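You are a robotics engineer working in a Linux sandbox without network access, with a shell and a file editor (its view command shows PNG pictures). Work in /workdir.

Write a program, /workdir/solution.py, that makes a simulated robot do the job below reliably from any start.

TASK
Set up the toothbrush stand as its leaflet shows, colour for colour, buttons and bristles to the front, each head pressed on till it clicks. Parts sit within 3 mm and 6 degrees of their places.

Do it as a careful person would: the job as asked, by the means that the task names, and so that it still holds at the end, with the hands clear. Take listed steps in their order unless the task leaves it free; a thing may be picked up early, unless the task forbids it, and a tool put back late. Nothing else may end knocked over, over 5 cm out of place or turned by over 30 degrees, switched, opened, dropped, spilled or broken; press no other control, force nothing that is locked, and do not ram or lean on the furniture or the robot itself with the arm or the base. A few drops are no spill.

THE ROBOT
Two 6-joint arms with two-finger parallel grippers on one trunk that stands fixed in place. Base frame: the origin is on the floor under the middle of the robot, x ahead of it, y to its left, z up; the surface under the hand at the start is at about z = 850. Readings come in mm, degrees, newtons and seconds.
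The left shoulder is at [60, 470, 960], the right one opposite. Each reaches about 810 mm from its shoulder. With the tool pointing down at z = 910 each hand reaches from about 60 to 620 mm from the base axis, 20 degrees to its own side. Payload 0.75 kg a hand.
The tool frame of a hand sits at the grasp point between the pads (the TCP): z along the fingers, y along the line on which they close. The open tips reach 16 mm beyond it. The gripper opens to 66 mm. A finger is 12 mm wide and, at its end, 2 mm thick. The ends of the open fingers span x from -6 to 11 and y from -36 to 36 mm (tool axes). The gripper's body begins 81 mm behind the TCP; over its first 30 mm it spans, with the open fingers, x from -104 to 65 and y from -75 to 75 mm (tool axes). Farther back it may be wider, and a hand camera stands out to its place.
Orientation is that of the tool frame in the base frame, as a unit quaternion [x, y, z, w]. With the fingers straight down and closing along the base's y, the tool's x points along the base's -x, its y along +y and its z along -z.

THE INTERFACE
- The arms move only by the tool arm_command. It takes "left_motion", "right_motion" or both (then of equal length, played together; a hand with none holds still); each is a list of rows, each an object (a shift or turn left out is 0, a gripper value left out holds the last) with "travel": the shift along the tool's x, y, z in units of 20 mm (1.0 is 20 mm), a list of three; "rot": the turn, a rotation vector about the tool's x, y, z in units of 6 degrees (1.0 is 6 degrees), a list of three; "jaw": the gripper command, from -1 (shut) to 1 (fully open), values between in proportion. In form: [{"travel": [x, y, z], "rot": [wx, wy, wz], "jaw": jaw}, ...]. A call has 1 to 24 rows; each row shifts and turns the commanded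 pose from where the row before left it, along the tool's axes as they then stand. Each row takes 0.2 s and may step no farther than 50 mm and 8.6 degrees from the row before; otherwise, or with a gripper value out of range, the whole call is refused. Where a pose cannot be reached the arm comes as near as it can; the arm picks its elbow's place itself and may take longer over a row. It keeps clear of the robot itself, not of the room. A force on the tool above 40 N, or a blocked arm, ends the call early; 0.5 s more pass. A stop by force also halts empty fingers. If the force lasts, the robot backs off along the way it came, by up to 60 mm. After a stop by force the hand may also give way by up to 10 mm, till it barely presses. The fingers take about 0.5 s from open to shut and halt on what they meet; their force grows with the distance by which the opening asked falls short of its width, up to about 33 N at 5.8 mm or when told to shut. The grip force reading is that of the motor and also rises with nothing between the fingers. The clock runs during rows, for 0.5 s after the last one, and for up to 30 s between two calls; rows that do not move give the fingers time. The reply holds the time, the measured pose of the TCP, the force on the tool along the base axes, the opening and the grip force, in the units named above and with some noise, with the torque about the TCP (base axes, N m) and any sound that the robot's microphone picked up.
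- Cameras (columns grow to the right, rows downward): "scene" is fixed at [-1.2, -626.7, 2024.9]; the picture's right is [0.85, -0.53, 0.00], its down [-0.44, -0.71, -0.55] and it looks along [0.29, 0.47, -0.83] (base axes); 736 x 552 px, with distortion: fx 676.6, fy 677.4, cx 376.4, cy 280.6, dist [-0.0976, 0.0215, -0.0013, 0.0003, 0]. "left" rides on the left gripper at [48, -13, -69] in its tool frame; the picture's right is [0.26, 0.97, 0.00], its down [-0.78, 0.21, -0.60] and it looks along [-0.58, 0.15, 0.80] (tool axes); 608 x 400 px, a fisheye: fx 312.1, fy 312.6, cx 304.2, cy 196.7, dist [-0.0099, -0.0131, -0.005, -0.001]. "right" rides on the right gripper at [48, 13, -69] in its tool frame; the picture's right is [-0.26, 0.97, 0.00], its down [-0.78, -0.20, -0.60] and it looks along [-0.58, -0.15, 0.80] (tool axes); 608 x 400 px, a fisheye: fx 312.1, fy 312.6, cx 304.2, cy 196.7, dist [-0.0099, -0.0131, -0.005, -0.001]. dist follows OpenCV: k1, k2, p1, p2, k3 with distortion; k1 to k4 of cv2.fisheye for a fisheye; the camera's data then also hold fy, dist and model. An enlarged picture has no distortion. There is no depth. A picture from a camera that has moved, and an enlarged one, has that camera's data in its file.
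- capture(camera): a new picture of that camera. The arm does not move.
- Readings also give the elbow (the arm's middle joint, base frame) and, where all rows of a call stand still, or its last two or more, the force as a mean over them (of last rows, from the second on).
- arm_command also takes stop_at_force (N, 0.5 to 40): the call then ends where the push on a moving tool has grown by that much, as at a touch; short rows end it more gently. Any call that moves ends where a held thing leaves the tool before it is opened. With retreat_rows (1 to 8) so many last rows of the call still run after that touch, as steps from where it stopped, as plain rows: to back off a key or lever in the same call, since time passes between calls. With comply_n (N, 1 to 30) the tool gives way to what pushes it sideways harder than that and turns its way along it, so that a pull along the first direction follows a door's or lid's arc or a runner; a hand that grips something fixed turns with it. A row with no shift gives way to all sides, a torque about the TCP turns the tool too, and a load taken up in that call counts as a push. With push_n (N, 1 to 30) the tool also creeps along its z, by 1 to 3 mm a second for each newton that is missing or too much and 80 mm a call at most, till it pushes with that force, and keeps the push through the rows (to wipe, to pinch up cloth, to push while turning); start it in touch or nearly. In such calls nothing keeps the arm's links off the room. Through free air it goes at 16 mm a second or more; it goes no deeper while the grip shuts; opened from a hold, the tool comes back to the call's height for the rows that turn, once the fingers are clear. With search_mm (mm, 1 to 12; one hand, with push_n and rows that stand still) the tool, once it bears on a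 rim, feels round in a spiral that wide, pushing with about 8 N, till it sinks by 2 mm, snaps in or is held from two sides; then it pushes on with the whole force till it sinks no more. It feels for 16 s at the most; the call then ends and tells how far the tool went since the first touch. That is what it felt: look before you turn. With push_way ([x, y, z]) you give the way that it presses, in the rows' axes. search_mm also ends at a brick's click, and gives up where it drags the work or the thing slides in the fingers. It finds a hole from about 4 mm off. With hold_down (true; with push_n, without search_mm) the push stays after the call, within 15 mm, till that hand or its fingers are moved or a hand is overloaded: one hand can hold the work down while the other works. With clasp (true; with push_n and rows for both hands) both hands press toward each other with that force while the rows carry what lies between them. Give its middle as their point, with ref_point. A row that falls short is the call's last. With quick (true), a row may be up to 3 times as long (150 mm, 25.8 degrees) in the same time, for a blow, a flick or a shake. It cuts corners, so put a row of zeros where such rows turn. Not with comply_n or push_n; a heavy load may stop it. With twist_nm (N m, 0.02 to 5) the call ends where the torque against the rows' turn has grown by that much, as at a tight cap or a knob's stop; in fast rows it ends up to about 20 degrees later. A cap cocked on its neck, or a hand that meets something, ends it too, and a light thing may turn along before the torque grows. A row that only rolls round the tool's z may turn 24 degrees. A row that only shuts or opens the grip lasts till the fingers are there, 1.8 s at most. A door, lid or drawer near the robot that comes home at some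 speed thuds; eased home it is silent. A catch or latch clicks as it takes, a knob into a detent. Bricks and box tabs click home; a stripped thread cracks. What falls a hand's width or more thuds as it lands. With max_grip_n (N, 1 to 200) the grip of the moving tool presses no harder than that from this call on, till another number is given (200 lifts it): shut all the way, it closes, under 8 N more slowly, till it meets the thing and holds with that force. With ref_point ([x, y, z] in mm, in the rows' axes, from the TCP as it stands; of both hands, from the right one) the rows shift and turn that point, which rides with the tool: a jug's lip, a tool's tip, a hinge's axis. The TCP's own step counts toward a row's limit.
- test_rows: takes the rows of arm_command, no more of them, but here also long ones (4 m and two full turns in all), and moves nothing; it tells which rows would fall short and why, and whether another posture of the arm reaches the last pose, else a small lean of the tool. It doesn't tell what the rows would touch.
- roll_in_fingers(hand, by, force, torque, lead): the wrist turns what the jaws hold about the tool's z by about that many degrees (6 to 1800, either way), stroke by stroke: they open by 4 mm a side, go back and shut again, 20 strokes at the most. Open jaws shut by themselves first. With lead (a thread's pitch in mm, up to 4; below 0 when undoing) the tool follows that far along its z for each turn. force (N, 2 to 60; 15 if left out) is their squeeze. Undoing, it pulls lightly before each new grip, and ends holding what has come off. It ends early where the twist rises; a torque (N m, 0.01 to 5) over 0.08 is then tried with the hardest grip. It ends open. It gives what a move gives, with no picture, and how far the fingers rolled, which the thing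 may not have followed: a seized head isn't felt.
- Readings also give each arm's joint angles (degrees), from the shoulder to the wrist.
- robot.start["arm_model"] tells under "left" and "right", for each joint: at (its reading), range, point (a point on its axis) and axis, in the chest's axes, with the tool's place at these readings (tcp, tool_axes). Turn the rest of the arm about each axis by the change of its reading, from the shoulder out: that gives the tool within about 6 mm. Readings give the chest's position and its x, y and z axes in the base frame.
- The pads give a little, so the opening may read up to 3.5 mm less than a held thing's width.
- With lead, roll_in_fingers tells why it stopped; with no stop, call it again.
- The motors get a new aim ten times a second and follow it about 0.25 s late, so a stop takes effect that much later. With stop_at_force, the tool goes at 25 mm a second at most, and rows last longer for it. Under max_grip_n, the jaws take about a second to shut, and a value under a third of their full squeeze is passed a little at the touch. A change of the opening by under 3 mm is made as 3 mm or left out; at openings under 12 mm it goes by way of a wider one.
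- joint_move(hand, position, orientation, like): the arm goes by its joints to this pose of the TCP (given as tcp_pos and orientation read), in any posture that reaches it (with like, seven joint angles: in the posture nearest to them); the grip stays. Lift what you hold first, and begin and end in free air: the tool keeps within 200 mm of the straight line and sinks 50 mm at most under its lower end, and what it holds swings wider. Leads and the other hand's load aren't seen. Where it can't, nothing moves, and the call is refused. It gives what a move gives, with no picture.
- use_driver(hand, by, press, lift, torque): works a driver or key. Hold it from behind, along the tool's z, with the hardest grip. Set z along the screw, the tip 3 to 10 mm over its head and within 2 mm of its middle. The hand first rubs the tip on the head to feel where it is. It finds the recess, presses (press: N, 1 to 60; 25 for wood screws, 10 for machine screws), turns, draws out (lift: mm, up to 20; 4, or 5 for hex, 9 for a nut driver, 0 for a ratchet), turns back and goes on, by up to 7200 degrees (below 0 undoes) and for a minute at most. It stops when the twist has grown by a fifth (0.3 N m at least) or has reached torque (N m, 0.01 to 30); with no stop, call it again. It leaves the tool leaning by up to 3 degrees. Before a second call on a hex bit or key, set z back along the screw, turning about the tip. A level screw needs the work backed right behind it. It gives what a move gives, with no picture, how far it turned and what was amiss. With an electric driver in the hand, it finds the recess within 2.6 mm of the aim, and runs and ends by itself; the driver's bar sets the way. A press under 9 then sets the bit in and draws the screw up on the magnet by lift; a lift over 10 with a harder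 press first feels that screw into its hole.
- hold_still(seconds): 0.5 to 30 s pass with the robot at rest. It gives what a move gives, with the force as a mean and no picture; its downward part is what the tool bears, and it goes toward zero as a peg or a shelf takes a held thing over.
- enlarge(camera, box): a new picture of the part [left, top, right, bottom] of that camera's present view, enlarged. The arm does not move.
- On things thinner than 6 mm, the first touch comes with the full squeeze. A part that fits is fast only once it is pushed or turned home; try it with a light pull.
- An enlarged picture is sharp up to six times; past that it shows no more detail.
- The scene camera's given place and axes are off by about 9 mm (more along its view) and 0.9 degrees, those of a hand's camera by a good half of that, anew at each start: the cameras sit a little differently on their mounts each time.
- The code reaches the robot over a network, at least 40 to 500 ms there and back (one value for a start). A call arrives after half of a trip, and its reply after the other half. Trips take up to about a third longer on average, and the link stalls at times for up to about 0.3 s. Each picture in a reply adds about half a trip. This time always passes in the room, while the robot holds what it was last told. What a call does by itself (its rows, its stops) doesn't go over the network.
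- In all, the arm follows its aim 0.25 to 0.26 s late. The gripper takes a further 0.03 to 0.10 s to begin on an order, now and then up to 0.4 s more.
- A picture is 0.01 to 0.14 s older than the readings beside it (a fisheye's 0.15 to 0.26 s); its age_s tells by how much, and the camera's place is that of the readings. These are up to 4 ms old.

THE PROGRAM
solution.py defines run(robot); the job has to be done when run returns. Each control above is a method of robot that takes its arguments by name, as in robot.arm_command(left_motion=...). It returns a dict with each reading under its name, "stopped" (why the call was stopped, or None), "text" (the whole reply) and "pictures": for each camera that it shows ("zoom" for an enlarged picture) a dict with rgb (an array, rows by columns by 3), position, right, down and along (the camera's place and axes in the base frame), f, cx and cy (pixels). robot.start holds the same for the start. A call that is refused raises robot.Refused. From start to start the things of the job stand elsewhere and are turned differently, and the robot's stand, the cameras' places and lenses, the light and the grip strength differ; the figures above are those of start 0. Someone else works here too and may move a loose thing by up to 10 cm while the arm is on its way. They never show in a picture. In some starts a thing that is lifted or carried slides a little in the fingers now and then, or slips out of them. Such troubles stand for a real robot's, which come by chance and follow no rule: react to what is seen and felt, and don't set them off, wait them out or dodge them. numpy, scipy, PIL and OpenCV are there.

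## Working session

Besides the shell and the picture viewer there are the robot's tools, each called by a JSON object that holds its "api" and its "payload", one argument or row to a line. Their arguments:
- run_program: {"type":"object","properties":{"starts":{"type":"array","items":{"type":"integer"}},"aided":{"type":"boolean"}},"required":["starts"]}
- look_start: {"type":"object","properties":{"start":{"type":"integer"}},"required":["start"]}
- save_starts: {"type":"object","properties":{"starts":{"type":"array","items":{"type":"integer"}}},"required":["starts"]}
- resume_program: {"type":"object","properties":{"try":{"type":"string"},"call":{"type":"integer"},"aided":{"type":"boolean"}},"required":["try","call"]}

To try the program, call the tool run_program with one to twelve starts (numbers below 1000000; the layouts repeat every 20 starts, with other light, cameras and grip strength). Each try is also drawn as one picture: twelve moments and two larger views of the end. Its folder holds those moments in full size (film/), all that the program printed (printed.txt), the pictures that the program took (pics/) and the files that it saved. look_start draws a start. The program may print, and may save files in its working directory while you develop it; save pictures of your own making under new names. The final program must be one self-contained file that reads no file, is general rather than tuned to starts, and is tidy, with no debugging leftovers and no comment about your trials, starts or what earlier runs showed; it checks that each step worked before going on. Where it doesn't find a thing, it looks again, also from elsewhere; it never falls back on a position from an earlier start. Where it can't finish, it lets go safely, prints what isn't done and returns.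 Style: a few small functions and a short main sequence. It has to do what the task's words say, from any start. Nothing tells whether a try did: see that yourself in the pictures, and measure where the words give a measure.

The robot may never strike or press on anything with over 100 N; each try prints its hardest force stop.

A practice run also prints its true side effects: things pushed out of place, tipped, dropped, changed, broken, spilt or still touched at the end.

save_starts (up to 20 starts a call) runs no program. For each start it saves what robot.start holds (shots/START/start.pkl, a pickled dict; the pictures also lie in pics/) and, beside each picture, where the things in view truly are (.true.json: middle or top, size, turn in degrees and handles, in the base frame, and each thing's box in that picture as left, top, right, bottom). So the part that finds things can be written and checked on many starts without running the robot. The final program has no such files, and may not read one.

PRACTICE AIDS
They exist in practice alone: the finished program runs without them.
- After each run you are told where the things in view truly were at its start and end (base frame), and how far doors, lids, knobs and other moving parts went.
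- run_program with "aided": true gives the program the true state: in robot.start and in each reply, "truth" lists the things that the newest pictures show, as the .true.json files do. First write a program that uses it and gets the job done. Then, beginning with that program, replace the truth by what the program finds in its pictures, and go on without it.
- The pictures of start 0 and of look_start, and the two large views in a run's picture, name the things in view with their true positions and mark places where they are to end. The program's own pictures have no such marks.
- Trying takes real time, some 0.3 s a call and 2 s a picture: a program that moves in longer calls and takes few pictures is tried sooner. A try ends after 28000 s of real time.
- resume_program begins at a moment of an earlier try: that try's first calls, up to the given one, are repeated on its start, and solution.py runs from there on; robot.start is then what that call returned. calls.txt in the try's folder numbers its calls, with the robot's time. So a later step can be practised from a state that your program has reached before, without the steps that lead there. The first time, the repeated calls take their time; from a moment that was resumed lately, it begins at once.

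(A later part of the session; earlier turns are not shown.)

```bash
cd /workdir && cat src/f_world.py; ls dev
```

```text
from e_arm import *  # DEV

# ---------------------------------------------------------------- what is known, and how well

SLACK = doubt(1.0, 0.25)
SLIP = doubt((5, 1.5, 5), (3, 10, 3))  # how a part may have slid in the fingers, in the tool's axes
ROOM = np.array([[225, -640], [690, 560]])


class Belief:
    """The joint covariance of all frames: a Kalman filter that calibrates the arms while it places the parts."""

    def __init__(self, size):
        self.frames, self.cov = [], np.zeros((6 * size, 6 * size))

    def absorb(self, fit, J):
        """Take in a fit of a pose that depends on the unknowns as J tells."""
        link = self.cov @ J.T
        gain = link @ np.linalg.inv(np.eye(6) + fit.information @ (J @ link + fit.error))
        self.cov -= gain @ fit.information @ link.T
        self.cov = (self.cov + self.cov.T) / 2
        for frame in self.frames:
            frame.correct(gain[frame.slot] @ fit.pull)


class Frame:
    """A pose relative to a parent frame, or to the room. Its error is a twist in the parent's axes."""

    def __init__(self, belief, parent=None, local=np.eye(4), spread=np.zeros(6)):
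        self.belief, self.slot = belief, slice(6 * len(belief.frames), 6 * len(belief.frames) + 6)
        belief.frames.append(self)
        self.reset(parent, local, spread)

    def reset(self, parent, local, spread):
        self.parent, self.local = parent, local
        self.forget(0, spread)

    def forget(self, keep, spread, about=np.eye(4)):
        """Keep a share of what is known of the frame and add new doubt, given about a place in its own axes."""
        self.belief.cov[self.slot] *= keep
        self.belief.cov[:, self.slot] *= keep
        L = adjoint(self.local @ about) * spread
        self.belief.cov[self.slot, self.slot] += L @ L.T

    def correct(self, d):
        self.local = nudged(self.local, adjoint(inv(self.local)) @ d)

    @property
    def pose(self):
        return self.parent.pose @ self.local if self.parent else self.local

    def twists(self):
        return adjoint(self.parent.pose) if self.parent else np.eye(6)

    def sway(self):
        """How the frame moves in the room with each of the belief's unknowns."""
        J = self.parent.sway() if self.parent else np.zeros((6, len(self.belief.cov)))
        J[:, self.slot] = self.twists()
        return J

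    def against(self, other):
        """How the frame moves, in its own axes, as seen from another."""
        return adjoint(inv(self.pose)) @ (self.sway() - (other.sway() if other else 0))

    def spread(self, other):
        J = self.against(other)
        return np.sqrt(np.diag(J @ self.belief.cov @ J.T).clip(0))

    def pin_turn(self, local):
        """Take in that the frame is turned about its z just as it would be at local."""
        J, miss = self.against(self.parent)[5], offset(self.local, local)[5]
        link = self.belief.cov @ J
        gain = link / (J @ link + (0.2 * DEG) ** 2)
        self.belief.cov -= np.outer(gain, link)
        for frame in self.belief.frames:
            frame.correct(gain[frame.slot] * miss)

    def attach(self, parent):
        """Go with another parent from now on."""
        local = inv(parent.pose) @ self.pose if parent else self.pose
        J, cov = adjoint(local) @ self.against(parent), self.belief.cov
        cov[self.slot] = J @ cov
        cov[:, self.slot] = cov @ J.T
        self.parent, self.local = parent, local


class Chain(Frame):
    """An arm's links, whose joints stand off their readings by unknown angles."""

    def __init__(self, belief, motors):
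        super().__init__(belief, spread=np.array([1.2, 0.4, 0.4, 3.0, 1.8, 3.5]) * DEG)
        self.motors, self.errors = motors, np.zeros(6)

    def correct(self, d):
        self.errors = self.errors + d

    @property
    def pose(self):
        return self.motors.place(self.motors.q + self.errors)

    def twists(self):
        _, points, axes = linkage(self.motors.shoulder, self.motors.q + self.errors)
        return np.c_[np.cross(points, axes), axes].T


class Thing(Frame):
    def __init__(self, belief, name, kind):
        super().__init__(belief)
        self.name, self.kind, self.shape = name, kind, kind.shape
        self.known = self.turn_known = self.placed = self.astray = False
        self.failed_grips = []

    def loosen(self, mm, degrees):
        """Add doubt along and about the room's axes."""
        self.forget(1, doubt(mm, degrees), pose(self.pose[:3, :3].T, self.shape.middle))

    def slip(self, share):
        self.forget(1, share * SLIP, inv(self.local))

    @property
    def middle(self):
        return apply(self.pose, self.shape.middle)


class Arm(Motors):
    """An arm as it truly stands."""

    def __init__(self, robot, hand, belief):
        super().__init__(robot, hand)
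        self.lens = Picture(robot.start["pictures"][hand])
        self.mount = inv(self.read) @ self.lens.place
        self.chain = Chain(belief, self)
        self.tool = Frame(belief, self.chain, spread=SLACK)
        self.camera = Frame(belief, self.tool, self.mount, doubt((3.5, 3.5, 6), 0.45))
        self.held, self.clicked, self.balked = None, False, False

    def update(self, reply):
        """Take in new readings; the error that the model doesn't explain changes as the arm travels."""
        before = self.read
        self.note(reply)
        keep = np.exp(-norm(offset(before, self.read) * (1, 1, 1, 200, 200, 200)) / 500)
        self.tool.local = nudged(np.eye(4), keep * offset(np.eye(4), self.tool.local))
        self.tool.forget(keep, np.sqrt(1 - keep ** 2) * SLACK)

    def parts(self):
        return [(PALM, self.tool.pose), (jaws_shape(round(self.width, 1)), self.tool.pose)]

    def joints(self, T):
        """The readings at which the tool truly is at T."""
        return angles(self.shoulder, T @ inv(self.tool.local)) - self.chain.errors

    def truly(self, q):
        return self.place(q + self.chain.errors) @ self.tool.local

    def reach(self, T):
        """The readings for T if the arm gets there, else None."""
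        q = self.joints(T)
        return q if (q > LOWEST).all() and (q < HIGHEST).all() else None

    def line(self, T, step=6.0):
        """A straight path from here to T."""
        here = self.tool.pose
        d = offset(here, T)
        n = int(max(norm(d[:3]) / step, norm(d[3:]) * 300 / step)) + 1
        return [self.joints(nudged(here, d * (k + 1) / n)) for k in range(n)]

    def sweep(self, corners):
        """A path from here through joint angles, eased at its corners."""
        path, last = [], self.q
        for q in corners:
            span = max(norm(self.place(q)[:3, 3] - self.place(last)[:3, 3]) / 26, np.abs(q - last).max() / (4 * DEG))
            n = int(span) + 2
            path += [last + (q - last) * (1 - np.cos(np.pi * (k + 1) / n)) / 2 for k in range(n)]
            last = q
        return path

    def send(self, rows, **options):
        """Play rows, long ones after a test; false if the robot stopped them or balked at a pose."""
        for first in range(0, len(rows), 24):
            motion = {self.hand + "_motion": rows[first:first + 24]}
            self.balked = len(rows) > 8 and "fall short" in self.robot.test_rows(**motion)["text"]
            if not self.balked:
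                reply = self.robot.arm_command(**motion, **options)
                self.update(reply)
                self.clicked = self.clicked or "snap" in reply["text"] or "click" in reply["text"]
                self.balked = "out of reach" in reply["text"]
            if self.balked or reply["stopped"]:
                note("BALKED" if self.balked else "STOPPED")  # DEV
                self.rest()
                return False
        return True

    def rest(self):
        """Tell the arm outright to stay where it is, so that its aim is known again."""
        self.aim, self.bias = self.q - self.sag(self.q), np.zeros(6)
        T = self.place(self.aim)
        with contextlib.suppress(self.robot.Refused):
            self.update(self.robot.joint_move(hand=self.hand, position=T[:3, 3].tolist(), like=list(self.posture),
                                              orientation=Rotation.from_matrix(T[:3, :3]).as_quat().tolist()))
            note("rest", self.read[:3, 3] - self.place(self.aim + self.sag(self.aim))[:3, 3])  # DEV

    def follow(self, path, extra=0.0, free=True):
        done = self.send(self.rows(self.aims(path, extra)) + [{}])
        note("follow", self, path[-1], free)  # DEV
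        if done and free:
            self.learn(path[-1])
        return done

    def miss(self, T):
        """How far the fingertips, or the foot of what they hold, are from where they would be at T."""
        points = [(0, 0, 10)] + ([self.held.local[:3, 3]] if self.held else [])
        return norm(apply(T, points) - apply(self.tool.pose, points)).max()

    def settle(self, T, within=0.8, tries=5):
        """Go to T and creep up on it; returns the miss that is left."""
        free = self.follow(self.line(T))
        for _ in range(tries):
            if free and self.miss(T) > within:
                free = self.follow([self.joints(T)])
        return self.miss(T)

    def slide(self, d, **options):
        """Shift the aim without turning it, which the robot follows far more finely than a turn."""
        A, n = self.place(self.aim), int(norm(d) / 2) + 1
        wrist = A[:3, 3] + d - HAND * A[:3, 2] - self.shoulder
        d = d - wrist * max(1 - STRETCH / norm(wrist), 0)
        self.aim = angles(self.shoulder, shift(*d) @ A)
        return self.send([{"travel": (A[:3, :3].T @ d / n / 20).tolist()}] * n + [{}], **options)

    def slope(self, T):
        """The way up from T, per mm of height, along which shoulder and elbow each keep their direction."""
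        q = self.joints(T)
        d = np.subtract(*[linkage(self.shoulder, a)[1][3] for a in (q - np.array([0, 0.45, 0.9, 0, 0, 0]) * DEG, q)])
        return d / d[2]

    def jaws(self, width, **options):
        return self.send([{"jaw": float(np.clip(width / 33 - 1, -1, 1))}, {}], **options)


class View:
    """A picture from a hand's camera, and the fitting of things to it."""

    def __init__(self, world, arm, data):
        self.arm, self.other, self.things, self.fixtures = arm, world.other(arm), world.things, world.fixtures
        self.picture = Picture(data)
        self.lens = inv(arm.read @ arm.mount) @ self.picture.place
        self.jaws = jaws_shape(round(arm.width, 1))

    @property
    def pose(self):
        return self.arm.camera.pose @ self.lens

    def screens(self, thing):
        """What may stand between the camera and a thing."""
        camera = inv(self.pose)
        screens = [(self.jaws, camera @ self.arm.tool.pose, 0.8 + norm(self.arm.camera.spread(self.arm.tool)[:3]))]
        if norm(self.other.tool.pose[:3, 3] - thing.middle) < 250:
            screens += [(shape, camera @ T, 1.2) for shape, T in self.other.parts()]
        screens += [(shape, camera @ T, 0) for shape, T in self.fixtures if norm(T[:3, 3] - thing.pose[:3, 3]) < 30]
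        at = apply(camera, thing.middle)
        for other in self.things:
            there = apply(camera, other.middle)
            apart = np.arccos(np.clip(at @ there / norm(at) / norm(there), -1, 1))
            if other is not thing and other.known and apart < 1.5 * (thing.shape.radius / norm(at) + other.shape.radius / norm(there)):
                screens.append((other.shape, camera @ other.pose, -0.3))
        return screens

    def fit(self, thing, screens=None, shape=None):
        J, T = thing.against(self.arm.camera), inv(self.pose) @ thing.pose
        if thing.shape is TUBE and (thing in (self.arm.held, self.other.held) or inv(T)[2, 3] < 170):
            shape = TUBE_SIDE
        screens = self.screens(thing) if screens is None else screens
        return Fit(shape or thing.shape, T, J @ thing.belief.cov @ J.T, self.picture, screens), J

    def track(self, thing):
        """True if the thing is about where it was thought to be, False if it isn't, None if the view can't tell."""
        at = apply(inv(self.pose), thing.middle)
        margin = -self.picture.focal[0] * thing.shape.radius / norm(at)
        if norm(at) > 520 or not self.picture.holds(self.picture.project(at), margin) and norm(at) > 200:
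            return None
        fit, J = self.fit(thing)
        note("track", self, thing, fit)  # DEV
        if fit.length < 40:
            return None
        if thing is self.arm.held and fit.length > 100 and (fit.edges < 0.75 or fit.surprise > 6):
            fit = self.slid(thing, fit)
        if fit.edges > 0.54 and fit.surprise < 6:
            thing.belief.absorb(fit, J)
            return True
        return False if fit.edges < 0.4 or fit.length > 150 else None

    def slid(self, thing, fit):
        """The fit of a held thing, unless one in which it has slid in the fingers is clearly better."""
        cov = thing.belief.cov.copy()
        thing.slip(1)
        wide, _ = self.fit(thing)
        note("slid", thing.name, *np.round([fit.edges, wide.edges, wide.length / fit.length], 2), offset(fit.T, wide.T) / doubt(1, 1))  # DEV
        if wide.edges > max(fit.edges + 0.12 * (fit.surprise < 6), 0.62) and wide.length > 0.7 * fit.length:
            return wide
        thing.belief.cov = cov
        return fit

    def find_held(self, thing):
        """Find a thing that has slid far down between the fingers."""
        def merit(local):
            thing.local = local
            fit, _ = self.fit(thing)
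            note("hangs", offset(start, local)[2], fit.edges, fit.colour)  # DEV
            return fit.edges + fit.colour

        thing.slip(1)
        start = thing.local  # DEV
        thing.local = max([thing.local @ shift(z=-drop) for drop in range(0, 60, 8)], key=merit)
        self.track(thing)

    def find(self, thing):
        """Search the whole view for a thing."""
        kind, shape = thing.kind, thing.shape
        step = np.clip(np.ptp(shape.solids[0].points, axis=0)[:2].min() / 7, 3, 7)
        spots = np.mgrid[ROOM[0, 0]:ROOM[1, 0]:step, ROOM[0, 1]:ROOM[1, 1]:step, :1].reshape(3, -1).T
        spots = spots[norm(spots[:, :2] - self.pose[:2, 3]) < 330]
        bodies = [(t.shape.solids[0], inv(t.pose)) for t in self.things if t.known and t is not thing]

        def vacant(points):
            return np.min([np.full(len(points), 9.0)] + [body.distance(apply(T, points)) for body, T in bodies], 0) > 4

        def try_at(T):
            thing.reset(None, T, np.zeros(6))
            thing.loosen((step, step, 0.3 if shape is BASE else 2.5), 4 if lies(T) else (0.2, 0.2, 10 * bool(kind.period)))
            return self.fit(thing)

        spots, best = spots[vacant(spots + (0, 0, kind.level + 4))], None
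        scan, marks = (edge_sightings, shape.points) if shape is BASE else (sightings, [shape.middle] + [(0, 0, 0)] * thing.astray)
        for T in likeliest(scan(shape, kind.rests(thing.astray), spots, self.picture, self.pose), marks, 4 + 4 * thing.astray):
            fit, _ = try_at(T)
            note("find", self, thing, fit)  # DEV
            share, edges, colour = (0.42, 0.82, 0.7 * kind.colour) if lies(T) else (0.55, kind.edges, kind.colour)
            likely = fit.share > share and fit.edges > edges and fit.colour > colour
            if likely and vacant(apply(self.pose @ fit.T, [8 * UP]))[0] and (not best or fit.edges + fit.colour > best[0]):
                best = fit.edges + fit.colour, T
        if best:
            fit, J = try_at(best[1])
            thing.loosen((300, 300, 0), (0, 0, 90 * bool(kind.period or lies(best[1]))))
            thing.belief.absorb(fit, J)
            thing.known, thing.turn_known = True, kind.period < 6 and shape not in (TUBE, COVER) or shape is BASE
        return bool(best)

    def find_turn(self, thing):
        """Try a thing at every turn about its axis that it may have, and take the one that stands out."""
        period, T, screens = thing.kind.period, inv(self.pose) @ thing.pose, self.screens(thing)
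        turns = np.arange(-36, 37, 4) * DEG if thing.turn_known else np.arange(0, period - DEG, 4 * DEG)
        scores = np.array([turn_score(thing.shape, T @ pose(rz(turn)), self.picture, screens) for turn in turns])
        best = turns[scores.argmax()]
        rivals = np.abs(wrap(turns - best, period)) > (14 if thing.shape is HEAD else 35) * DEG
        note("turn", thing.name, *np.round([best / DEG, scores.max(), scores[rivals].max()]))  # DEV
        if scores.max() - scores[rivals].max() > 5 and (abs(best) > 6 * DEG or not thing.turn_known):
            thing.local = thing.local @ pose(rz(best))
            thing.loosen(0.2, (0, 0, 4))
            thing.turn_known = bool(self.track(thing)) or thing.turn_known

    def see_tufts(self, thing):
        """Take a head's turn from the tips of its tufts; false if they don't show well."""
        eye = apply(inv(thing.pose), self.pose[:3, 3])
        if thing.shape is not HEAD or -eye[1] < 0.57 * norm(eye[:2]) or self.picture.focal[0] < 3.5 * norm(eye - TUFTS.middle):
            return False
        fit, J = self.fit(thing, [], TUFTS)
        note("tufts", self.arm.hand, *np.round([fit.edges, fit.share, heading(eye) / DEG + 90, offset(inv(self.pose) @ thing.pose, fit.T)[5] / DEG], 2))  # DEV
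        if fit.edges > 0.8:
            thing.belief.absorb(fit, J)
        return fit.edges > 0.8
__pycache__
bench.py
build.py
data.py
drops.py
ed.py
fake.py
hooks.py
judge.py
kin.py
lg.sh
models.py
plot.py
rec.py
shapefit.py
stub.py
truth.py
```

```bash
cd /workdir && ls runs/061_start310/pics/*.png | tail -32 | xargs -n1 basename | tr '\n' ' '; echo; ls runs/061_start315/pics/*.png | xargs -n1 basename | tr '\n' ' '; echo;  ls runs/061_start311/pics/*.png | tail -50| xargs -n1 basename | tr '\n' ' '; echo; cat mont.py; awk -F'[ :]+' '{print}' runs/061_start311/calls.txt | sed -n 660,800p | cut -c1-150
```

```text
690_zoom.png 701_zoom.png 702_zoom.png 703_zoom.png 704_zoom.png 706_zoom.png 707_zoom.png 715_left.png 716_zoom.png 717_zoom.png 728_right.png 731_right.png 734_right.png 737_right.png 740_right.png 743_right.png 746_right.png 751_right.png 755_right.png 758_right.png 763_right.png 768_left.png 771_left.png 774_left.png 778_left.png 781_left.png 784_left.png 787_left.png 790_left.png 793_left.png 798_left.png 804_left.png 
000_left.png 000_right.png 000_scene.png 006_right.png 010_right.png 016_right.png 020_right.png 023_right.png 026_right.png 030_right.png 037_left.png 040_left.png 044_left.png 047_left.png 051_left.png 053_left.png 057_left.png 061_left.png 064_left.png 068_left.png 072_left.png 076_left.png 079_left.png 085_left.png 091_left.png 093_left.png 097_left.png 100_left.png 104_left.png 107_left.png 111_left.png 114_left.png 118_left.png 124_left.png 132_right.png 134_right.png 138_right.png 141_right.png 144_right.png 148_right.png 151_right.png 155_right.png 158_right.png 164_right.png 172_right.png 175_right.png 180_right.png 184_right.png 190_left.png 193_left.png 196_left.png 199_left.png 203_left.png 205_left.png 208_left.png 211_left.png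 215_left.png 218_left.png 221_left.png 224_left.png 233_right.png 239_right.png 256_right.png 262_right.png 265_right.png 277_right.png 284_right.png 291_right.png 298_right.png 301_right.png 319_right.png 325_right.png 328_right.png 341_right.png 350_left.png 355_left.png 372_left.png 375_left.png 379_left.png 381_left.png 395_left.png 400_left.png 406_left.png 408_left.png 417_left.png 426_left.png 427_right.png 434_zoom.png 435_zoom.png 452_zoom.png 453_zoom.png 459_left.png 460_zoom.png 461_zoom.png 467_left.png 468_left.png 469_left.png 470_left.png 471_left.png 472_left.png 473_left.png 474_left.png 475_left.png 480_left.png 481_zoom.png 482_left.png 483_zoom.png 484_left.png 485_zoom.png 486_left.png 487_zoom.png 488_left.png 489_zoom.png 490_left.png 491_zoom.png 492_left.png 493_zoom.png 494_left.png 496_zoom.png 497_left.png 498_zoom.png 
654_right.png 657_right.png 664_zoom.png 665_zoom.png 667_zoom.png 668_zoom.png 677_left.png 678_right.png 679_zoom.png 680_zoom.png 683_left.png 684_right.png 685_zoom.png 686_zoom.png 694_left.png 697_left.png 704_zoom.png 705_zoom.png 712_zoom.png 713_zoom.png 720_zoom.png 721_zoom.png 755_left.png 756_right.png 769_right.png 772_right.png 774_right.png 777_right.png 780_right.png 784_right.png 787_right.png 789_right.png 792_right.png 795_right.png 798_right.png 801_right.png 804_right.png 808_right.png 811_right.png 816_right.png 823_left.png 825_left.png 828_left.png 831_left.png 834_left.png 838_left.png 841_left.png 844_left.png 847_left.png 852_left.png 
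import sys, cv2, numpy as np
def mont(ims, cols, size=None, labels=None):
    ims=[cv2.imread(i) if isinstance(i,str) else i for i in ims]
    if size: ims=[cv2.resize(i,(size,int(i.shape[0]*size/i.shape[1])),interpolation=cv2.INTER_AREA) for i in ims]
    h=max(i.shape[0] for i in ims); w=max(i.shape[1] for i in ims)
    rows=(len(ims)+cols-1)//cols
    M=np.zeros((rows*h,cols*w,3),np.uint8)
    for k,i in enumerate(ims):
        if i.ndim==2: i=cv2.cvtColor(i,cv2.COLOR_GRAY2BGR)
        y,x=(k//cols)*h,(k%cols)*w
        M[y:y+i.shape[0],x:x+i.shape[1]]=i
        if labels: cv2.putText(M,str(labels[k]),(x+4,y+16),0,0.5,(0,255,255),1)
    return M
if __name__=='__main__':
    out,cols,size=sys.argv[1],int(sys.argv[2]),int(sys.argv[3])
    fs=sys.argv[4:]
    cv2.imwrite(out,mont(fs,cols,size or None,[f.split('/')[-1][:-4] for f in fs]))
660 920.3 s enlarge
661 921.2 s test_rows
662 926.5 s arm_command
663 926.6 s test_rows
664 932.0 s arm_command
665 932.1 s test_rows
666 932.9 s arm_command
667 933.0 s enlarge
668 933.4 s enlarge
669 934.0 s test_rows
670 939.6 s arm_command
671 939.6 s test_rows
672 945.1 s arm_command
673 945.2 s test_rows
674 950.6 s arm_command
675 950.6 s test_rows
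676 951.8 s arm_command
677 952.8 s arm_command
678 954.6 s arm_command
679 955.6 s arm_command
680 955.7 s test_rows
681 959.1 s arm_command
682 963.4 s test_rows
683 964.2 s joint_move
684 968.7 s test_rows
685 974.1 s arm_command
686 974.1 s test_rows
687 979.5 s arm_command
688 979.6 s test_rows
689 985.0 s arm_command
690 985.1 s test_rows
691 985.9 s arm_command
692 986.0 s test_rows
693 991.4 s arm_command
694 991.5 s test_rows
695 992.6 s arm_command
696 992.8 s test_rows
697 998.2 s arm_command
698 998.2 s test_rows
699 999.6 s arm_command
700 999.7 s capture
701 1000.2 s capture
702 1000.7 s test_rows
703 1006.1 s arm_command
704 1006.2 s test_rows
705 1007.3 s arm_command
706 1007.5 s test_rows
707 1012.9 s arm_command
708 1012.9 s test_rows
709 1014.3 s arm_command
710 1014.5 s test_rows
711 1019.8 s arm_command
712 1019.9 s test_rows
713 1020.9 s arm_command
714 1021.0 s capture
715 1024.0 s test_rows
716 1028.0 s arm_command
717 1028.1 s capture
718 1033.6 s arm_command
719 1033.7 s capture
720 1037.3 s test_rows
721 1039.7 s arm_command
722 1039.8 s capture
723 1043.7 s test_rows
724 1048.1 s arm_command
725 1048.1 s capture
726 1051.9 s test_rows
727 1056.5 s arm_command
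728 1056.5 s capture
729 1059.3 s test_rows
730 1062.9 s arm_command
731 1062.9 s capture
732 1068.4 s arm_command
733 1068.5 s capture
734 1072.0 s test_rows
735 1074.4 s arm_command
736 1074.5 s capture
737 1078.2 s test_rows
738 1082.0 s arm_command
739 1082.0 s capture
740 1085.5 s test_rows
741 1089.1 s arm_command
742 1089.2 s capture
743 1092.3 s test_rows
744 1095.7 s arm_command
745 1095.8 s capture
746 1098.8 s test_rows
747 1101.8 s arm_command
748 1101.8 s capture
749 1104.8 s test_rows
750 1109.8 s arm_command
751 1109.8 s capture
752 1113.8 s test_rows
753 1117.1 s arm_command
754 1117.2 s capture
755 1120.4 s test_rows
756 1125.8 s arm_command
757 1125.9 s test_rows
758 1127.7 s arm_command
759 1127.8 s capture
760 1130.0 s test_rows
761 1135.6 s arm_command
762 1135.7 s test_rows
763 1138.0 s arm_command
764 1138.1 s test_rows
765 1141.7 s arm_command
766 1141.8 s capture
767 1147.0 s arm_command
768 1147.0 s capture
769 1150.0 s test_rows
770 1152.3 s arm_command
771 1152.4 s capture
772 1155.8 s test_rows
773 1159.6 s arm_command
774 1159.6 s capture
775 1161.8 s test_rows
776 1165.4 s arm_command
777 1165.5 s capture
778 1168.2 s test_rows
779 1171.6 s arm_command
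780 1171.7 s capture
781 1174.5 s test_rows
782 1177.4 s arm_command
783 1177.5 s capture
784 1180.2 s test_rows
785 1185.1 s arm_command
786 1185.2 s capture
787 1188.3 s test_rows
788 1191.7 s arm_command
789 1191.7 s capture
790 1194.7 s test_rows
791 1200.1 s arm_command
792 1200.2 s test_rows
793 1202.0 s arm_command
794 1202.0 s capture
795 1205.4 s test_rows
796 1210.7 s arm_command
797 1210.8 s test_rows
798 1213.2 s arm_command
```

```bash
cd /workdir && P=runs/061_start310/pics; Q=runs/061_start315/pics; R=runs/061_start311/pics; python mont.py tmp/m1.png 4 400 $P/707_zoom.png $P/715_left.png $P/716_zoom.png $P/728_right.png $Q/053_left.png $Q/467_left.png $Q/480_left.png $Q/481_zoom.png $R/694_left.png $R/704_zoom.png $R/712_zoom.png $R/713_zoom.png $R/720_zoom.png $R/721_zoom.png $R/755_left.png $R/756_right.png; cat src/g_plan.py; sed -n 1,30p src/b_solid.py; cat dev/stub.py; cat dev/hooks.py | head -90
```

```text
from f_world import *  # DEV

# ---------------------------------------------------------------- keeping clear

def balls(low, high, radius):
    """Balls (x, y, z, r) that fill a box."""
    ticks = [np.linspace(a + radius - 2, b - radius + 2, int((b - a - 2 * radius + 4) / radius / 1.4) + 2) for a, b in zip(low, high)]
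    return np.array([(*p, radius) for p in itertools.product(*ticks)])


def finger_balls(side):
    ends = np.vstack([finger(side, False), finger(side, True)[4:]]).reshape(-1, 4, 3)
    corners = np.vstack([np.linspace(a, b, int((a[0, 2] - b[0, 2]) / 5) + 1, endpoint=False) for a, b in zip(ends, ends[1:])])
    points = np.concatenate([corners, (corners + corners[:, [1, 3, 0, 2]]) / 2], 1).reshape(-1, 3)
    return np.c_[points, np.zeros(len(points))]


FINGERS = finger_balls(1), finger_balls(-1)
GRIPPER = np.vstack([balls(*box) for box in BOXES])
RIM = TABLE + 12  # all but the fingers stays above the rims of the trays
SIGHT = np.array([-np.sin(15 * DEG), 0, np.cos(15 * DEG)])  # the way past the fingers from a hand's camera


class Stuck(Exception):
    """Something can't be done."""


class Lost(Stuck):
    """A part isn't where it was thought to be."""


class World:
    """The arms, the things around them, and ways between them."""

    def __init__(self, robot):
        names = ["base"] + [name for name in KINDS if name not in ("base", "head", "cover")] + ["head", "cover"] * 3
        self.robot, self.belief, self.fixtures = robot, Belief(len(names) + 7), []
        self.left, self.right = Arm(robot, "left", self.belief), Arm(robot, "right", self.belief)
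        self.things = [Thing(self.belief, name, KINDS[name]) for name in names]
        self.base, self.probe = self.things[0], Frame(self.belief)

    def named(self, word):
        return [thing for thing in self.things if word in thing.name]

    def other(self, arm):
        return self.right if arm is self.left else self.left

    def obstacles(self, skip):
        hands = [part for arm in (self.left, self.right) if arm not in skip for part in arm.parts()]
        return self.fixtures + hands + [(t.shape, t.pose) for t in self.things if t.known and t not in skip]

    def room(self, arm, path, width, obstacles, load=None, floor=TABLE + 5):
        """The clearance, up to 25 mm, of the arm and its load (points in the tool's axes) at each step of a path."""
        hand = np.vstack([f + (0, side * width / 2, 0, 0) for f, side in zip(FINGERS, (1, -1))] + [GRIPPER])
        if load is not None:
            hand = np.vstack([hand, np.c_[load, np.zeros(len(load))]])
        points = []
        for q in path:
            T, joints, _ = linkage(arm.shoulder, q + arm.chain.errors)
            points.append(np.vstack([apply(T @ arm.tool.local, hand[:, :3]), np.linspace(joints[3], joints[2], 7)]))
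        points, radii = np.array(points), np.r_[hand[:, 3], 45, 50, np.full(5, 38)]
        gaps = np.minimum(points[..., 2] - np.where(radii > 0, RIM + radii, floor), 25)
        for shape, T in obstacles:
            local = apply(inv(T), points)
            near = (np.abs(local - shape.middle) - (shape.high - shape.middle)).max(2) - radii < 25
            if near.any():
                gaps[near] = np.minimum(gaps[near], shape.distance(local[near]) - radii[np.nonzero(near)[1]])
        return gaps.min(1)

    def route(self, arm, goal):
        """Corners of a clear way to the joint angles goal, if any: straight if that will do, else aside and over."""
        load = apply(arm.held.local, arm.held.shape.paint[0]) if arm.held else None
        obstacles, ends = self.obstacles([arm, arm.held]), [arm.truly(q) for q in (arm.q, goal)]
        first, last = self.room(arm, [arm.q, goal], arm.width, obstacles, load, TABLE)
        lowest, best = min(T[2, 3] for T in ends), (-12, None)

        def via(T, aside, top):
            home = arm.shoulder[:2] - T[:2, 3]
            d = (0 * home, -50 * T[:2, 2], (-70, 0), -110 * T[:2, 2], (-130, 0), 130 * home / norm(home))[aside]
            tries = (arm.reach(shift(*d, z) @ T) for z in np.arange(max(top - T[2, 3], 0), -1, -20))
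            return next(([q] for q in tries if q is not None), [])

        detours = itertools.product(range(6), range(6), (0, 40, 90, 150, 220, 290))
        for out, back, rise in sorted(detours, key=lambda detour: np.dot(detour, (40, 40, 1))):
            corners = [arm.q, *via(ends[0], out, lowest + rise), *via(ends[1], back, lowest + rise), goal]
            path = np.vstack([np.linspace(a, b, int(np.abs(a - b).max() / (2 * DEG)) + 2) for a, b in zip(corners, corners[1:])])
            run = np.cumsum(np.r_[0, norm(np.diff([arm.place(q)[:3, 3] for q in path], axis=0))])
            needed = np.minimum(20, np.minimum(first + 0.15 * run, last + 0.15 * (run[-1] - run)))
            spare = (self.room(arm, path, arm.width, obstacles, load, TABLE) - needed).min()
            if spare > best[0]:
                best = spare, [b for a, b in zip(corners, corners[1:]) if np.abs(a - b).max() > 0.2 * DEG or b is goal]
            if spare > -2:
                break
        self.spare = best[0]  # DEV
        return best[1]

    def visit(self, arm, poses):
        """Go to the first of the poses to which there is a clear way; false if there is none."""
        for T in itertools.islice(poses, 12):
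            corners = self.route(arm, arm.joints(T))
            if corners and arm.follow(arm.sweep(corners)):
                return True
            if corners and not arm.balked:
                raise Stuck(f"the {arm.hand} arm was stopped on its way")
        return False

    def move(self, arm, T):
        if not self.visit(arm, [T]):
            raise Stuck(f"the {arm.hand} arm has no clear way")

    def park(self, arm):
        T = aimed((260, 490 * arm.side, 1190), 0, 10 * DEG)
        if arm.miss(T) > 40:
            self.move(arm, T)
        if np.abs(arm.bias).max() > 1.6 * DEG:
            arm.rest()

    def viewpoints(self, arm, point, distance, azimuth, tilt, skip=()):
        """Clear poses from which the camera sees a point, the nearest to a wanted direction first."""
        obstacles = self.obstacles([arm, arm.held])
        turns = itertools.product(np.arange(-90, 91, 15), np.arange(-60, 61, 10), (1, 1.25, 1.5))
        for a, t, far in sorted(turns, key=lambda c: np.hypot(c[0] / 2, c[1]) + 60 * c[2]):
            T = aimed((0, 0, 0), azimuth + a * DEG, tilt + t * DEG)
            T[:3, 3] = point - apply(T, arm.mount[:3, 3] + far * distance * SIGHT)
            q, eye = arm.reach(T), apply(T, arm.mount[:3, 3])
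            if q is None or strain(q) > 1 or self.room(arm, [q], arm.width, obstacles)[0] < 20:
                continue
            if not any(shape.hides(apply(inv(S), [point]), apply(inv(S), eye), 3)[0] for shape, S in self.obstacles([arm, *skip])):
                yield T

    def view(self, arm, around=None, radius=0):
        """A picture from a hand's camera: all that it sees, or enlarged around a point."""
        if around is None:
            return View(self, arm, self.robot.capture(camera=arm.hand)["pictures"][arm.hand])
        at, lens = apply(inv(arm.camera.pose), around), arm.lens
        half = np.clip(lens.focal[0] * radius / norm(at), 45, 190)
        middle = lens.project(at).clip(half, lens.size - 1 - half)
        box = np.r_[middle - half, middle + half].round().astype(int).tolist()
        return View(self, arm, self.robot.enlarge(camera=arm.hand, box=box)["pictures"]["zoom"])

    def look(self, arm, around=None, radius=0):
        """Take a picture and follow all things in it; view.seen tells which are there and which are not."""
        view = self.view(arm, around, radius)
        note("shot", self)  # DEV
        view.seen = {t: view.track(t) for t in sorted(self.things, key=lambda t: -t.shape.radius) if t.known}
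        note("view", view)  # DEV
        return view


def strain(q):
    """How awkward a posture is: 0 at ease, over 1 near a limit or a singular wrist."""
    elbow, roll, pitch = q[2:5] / DEG
    return max((45 - elbow) / 18, (35 - pitch) / 18, (pitch - 100) / 17, (abs(roll) - 100) / 45, 0)
from a_geo import *  # DEV

# ---------------------------------------------------------------- solids

TONES = {  # log brightness, red against green, blue against yellow
    "teal": (4.72, -0.46, 0.17), "white": (5.22, 0.07, -0.13), "cream": (5.35, 0.05, -0.11), "grey": (4.95, 0.08, -0.15),
    "steel": (4.9, 0.1, -0.18), "black": (3.98, 0.13, -0.18), "yellow": (4.98, 0.19, -0.89), "pink": (5.0, 0.38, -0.17),
    "green": (4.58, -0.39, -0.35), "blue": (4.5, -0.24, 0.48), "slate": (4.8, -0.21, 0.14), "orange": (4.85, 0.39, -0.97),
    "mint": (4.45, -0.52, -0.04), "purple": (4.62, 0.32, 0.27), "button": (4.7, 0.04, -0.06), "bristle": (4.9, -0.28, 0.3)}


class Solid:
    """The convex hull of some points, less any convex hollows. One without a colour only blocks and hides."""

    def __init__(self, points, colour="", holes=(), creases=True):
        self.points, self.colour = np.array(points, float), colour
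        self.holes = [Solid(h, colour) for h in holes]
        hull = ConvexHull(self.points)
        faces = hull.equations
        self.planes = np.unique(faces.round(6), axis=0)
        self.middle = (self.points.min(0) + self.points.max(0)) / 2
        self.radius = norm(self.points - self.middle).max()
        a, b = np.repeat(np.arange(len(faces)), 3), hull.neighbors.ravel()
        bend = (faces[a, :3] * faces[b, :3]).sum(1)
        real = (a < b) & (bend < 0.999999)
        self.ends = hull.simplices[:, [[1, 2], [2, 0], [0, 1]]].reshape(-1, 2)[real]
        self.sides = np.stack([faces[a[real]], faces[b[real]]], 1)
        self.sharp = (bend[real] < 0.6) & creases
        x, y, _ = self.points.T
        self.round = len(x) > 8 and np.allclose(np.cov(x, y), x @ x / (len(x) - 1) * np.eye(2))
import os; os.environ['OMP_NUM_THREADS']=os.environ['OPENBLAS_NUM_THREADS']='1'
import sys; sys.path[:0]=['/workdir/dev','/workdir/src']
import hooks,traceback,k_main
RESUME=None
def run(robot):
    try: k_main.run(hooks.restore(robot,RESUME) if RESUME else hooks.Rec(robot))
    except Exception as e:
        note('FAIL',traceback.format_exc()); print('FAIL',repr(e))
"""dev hooks: note() calls in the sources end up here"""
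import builtins,os,pickle,time,sys
sys.path[:0]=['/workdir/src']
import numpy as np, cv2
cv2.setNumThreads(1)
from d_see import *
np.set_printoptions(precision=1,suppress=True,linewidth=220)
LOG=[]; S=dict(live=False,n=0,calls=0,fits=[],truth=None)
def say(*a):
    if S['live']:
        with open('log.txt','a') as f: print(f"[{S['calls']}]",*a,file=f)
def overlay(view):
    im=np.ascontiguousarray(view.picture.rgb[...,::-1])
    for t in view.things:
        if not t.known or norm(t.middle-view.pose[:3,3])>520: continue
        o=Outline(t.shape,inv(view.pose)@t.pose,view.picture,view.screens(t),300)
        if len(o.points)==0: continue
        m,tr=o.misses(1.5)
        for u,mm,tt in list(zip(o.pixels,m,tr))[::2]:
            cv2.circle(im,tuple(np.round(u*16).astype(int)),9,(0,255,0) if abs(mm)<1.3 and tt>.3 else (255,0,255),-1,cv2.LINE_AA,4)
    return im
def short(n): return ''.join(w[:4] if i==0 else w[0].upper() for i,w in enumerate(n.split()))
def note(tag,*a):
    if not S['live']: LOG.append((tag,*a)); return
    if tag=='world': return S.get('world')
    if tag=='lifted': return S.get('lifted',lambda j:None)(a[0])
    if tag in('track','find'):
        v,t,f=a
        if f.length: S['fits'].append(f"{'?' if tag=='find' else ''}{short(getattr(t,'name','jaws'))} {f.edges:.2f}/{f.colour:.2f}/s{f.share:.1f}/z{f.surprise:.0f}".replace('0.','.'))
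    elif tag=='view':
        S['n']+=1; v=a[0]; os.makedirs('ov',exist_ok=True); cv2.imwrite(f"ov/{S['n']:03d}.jpg",overlay(v),[1,88])
        say(f"view {S['n']} {v.arm.hand[0]}",' '.join(S['fits'])); S['fits']=[]
    elif tag=='follow':
        arm,q,free=a; d=arm.place(arm.q)[:3,3]-arm.place(q)[:3,3]
        say('  go',arm.place(q)[:3,3].round(),'miss',d,'dq',np.array2string((arm.q-q)/DEG,precision=2),'F',arm.force.round(),'w',arm.width,'' if free else 'contact')
    elif tag=='truth':
        j=a[0]; TR=S['seen']
        def tp(t):
            c=[x for x in TR if x['k']==key(t.name)]
            if not c: return None
            x=min(c,key=lambda x:norm(np.array(x['centre'])-t.middle)); return x
        x,b,h=tp(j.thing),tp(j.world.base),tp(j.host)
        if x and b:
            B=pose(rz(b['yaw']*DEG),(*b['centre'][:2],850)); per=j.thing.kind.period/DEG or 1e-9
            E=inv(j.world.base.pose)@j.thing.pose
            say('TRUE',j.thing.name,'at',apply(inv(B),x['centre']),'yaw %.0f'%wrap(x['yaw']-b['yaw'],per),'tilt',x['tilt'],'| est',apply(E,j.thing.shape.middle),'yaw %.1f'%wrap(heading(E[:,0])/DEG,per),'age',S['calls']-x['call'])
    elif tag in('mark','shot'):
        w=a[0]; r=w.robot; objs=[w,w.left,w.right]
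        for o in objs: o.robot=None
        for arm in objs[1:]: arm.lens.cache={}; arm.lens.light=arm.lens.tones=arm.lens.smooth=arm.lens.rgb=None
        os.makedirs('st',exist_ok=True); Saver(open(f"st/{'v' if tag=='shot' else ''}{S['calls']}.pkl",'wb')).dump(w)
        for o in objs: o.robot=r
        if tag=='mark': say('MARK',*a[1:],'cpu %.0f'%time.process_time())
    else: say(tag,*a)
builtins.note=note
def fixed():
    import c_parts as c
    d={('shape',n):k.shape for n,k in c.KINDS.items()}; d.update({('kind',n):k for n,k in c.KINDS.items()}); d['collar',]=c.COLLAR; d['leaflet',]=c.LEAFLET
    return d
class Saver(pickle.Pickler):
    def persistent_id(s,o):
        if type(o).__name__ in('Shape','Kind'): return next((k for k,v in fixed().items() if v is o),('none',))
class Loader(pickle.Unpickler):
    def persistent_load(s,k): return fixed().get(k)
def load(path):
    w=Loader(open(path,'rb')).load()
    import c_parts as c
    for a in (w.left,w.right): a.__dict__.setdefault('balked',False)
    for t in w.things: t.kind=c.KINDS[t.name]; t.shape=t.kind.shape; t.__dict__.setdefault('failed_grips',[]); t.__dict__.setdefault('astray',t.__dict__.get('fallen',False))
    return w
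def shot(run,call):
    "the world before the picture of that call, and its view"
    import glob,json,f_world
    run=glob.glob(f'/workdir/runs/{run}*')[0]; w=load(f'{run}/st/v{call}.pkl'); d=pickle.load(open(f'{run}/st/p{call}.pkl','rb'))
    d['rgb']=cv2.imdecode(d['rgb'],1); return w,f_world.View(w,getattr(w,d['hand']),d)
def key(n):
    n=n.split(); return next((k for k in('base','bar','white','black','pink','blue','green','yellow','cover','head','cup','tube','floss') if k in n),' '.join(n))
S['seen']=[]
def spy(truth):
    "keeps the newest true places and logs what has moved"
    truth=truth['things'] if isinstance(truth,dict) else truth
    for t in truth:
        if 'centre' not in t: continue
        t=dict(t,k=key(t['name']),call=S['calls']); same=[x for x in S['seen'] if x['k']==t['k']]
        d=lambda x:norm(np.subtract(x['centre'],t['centre'])); old=min(same,key=d) if same else None
        if old and (d(old)<12 or t['k'] not in('head','cover')): S['seen'].remove(old)
        if old and (d(old)>3 or abs(t['tilt']-old['tilt'])>3 or abs(wrap(t['yaw']-old['yaw'],360))>3): S.setdefault('moves',[]).append(f"{t['k']} {t['centre']} y{t['yaw']:.0f} t{t['tilt']} d{d(old):.0f}".replace('.0',''))
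        S['seen'].append(t)
    if S.get('moves'): say('  spy','; '.join(S.pop('moves')))
class Rec:
```

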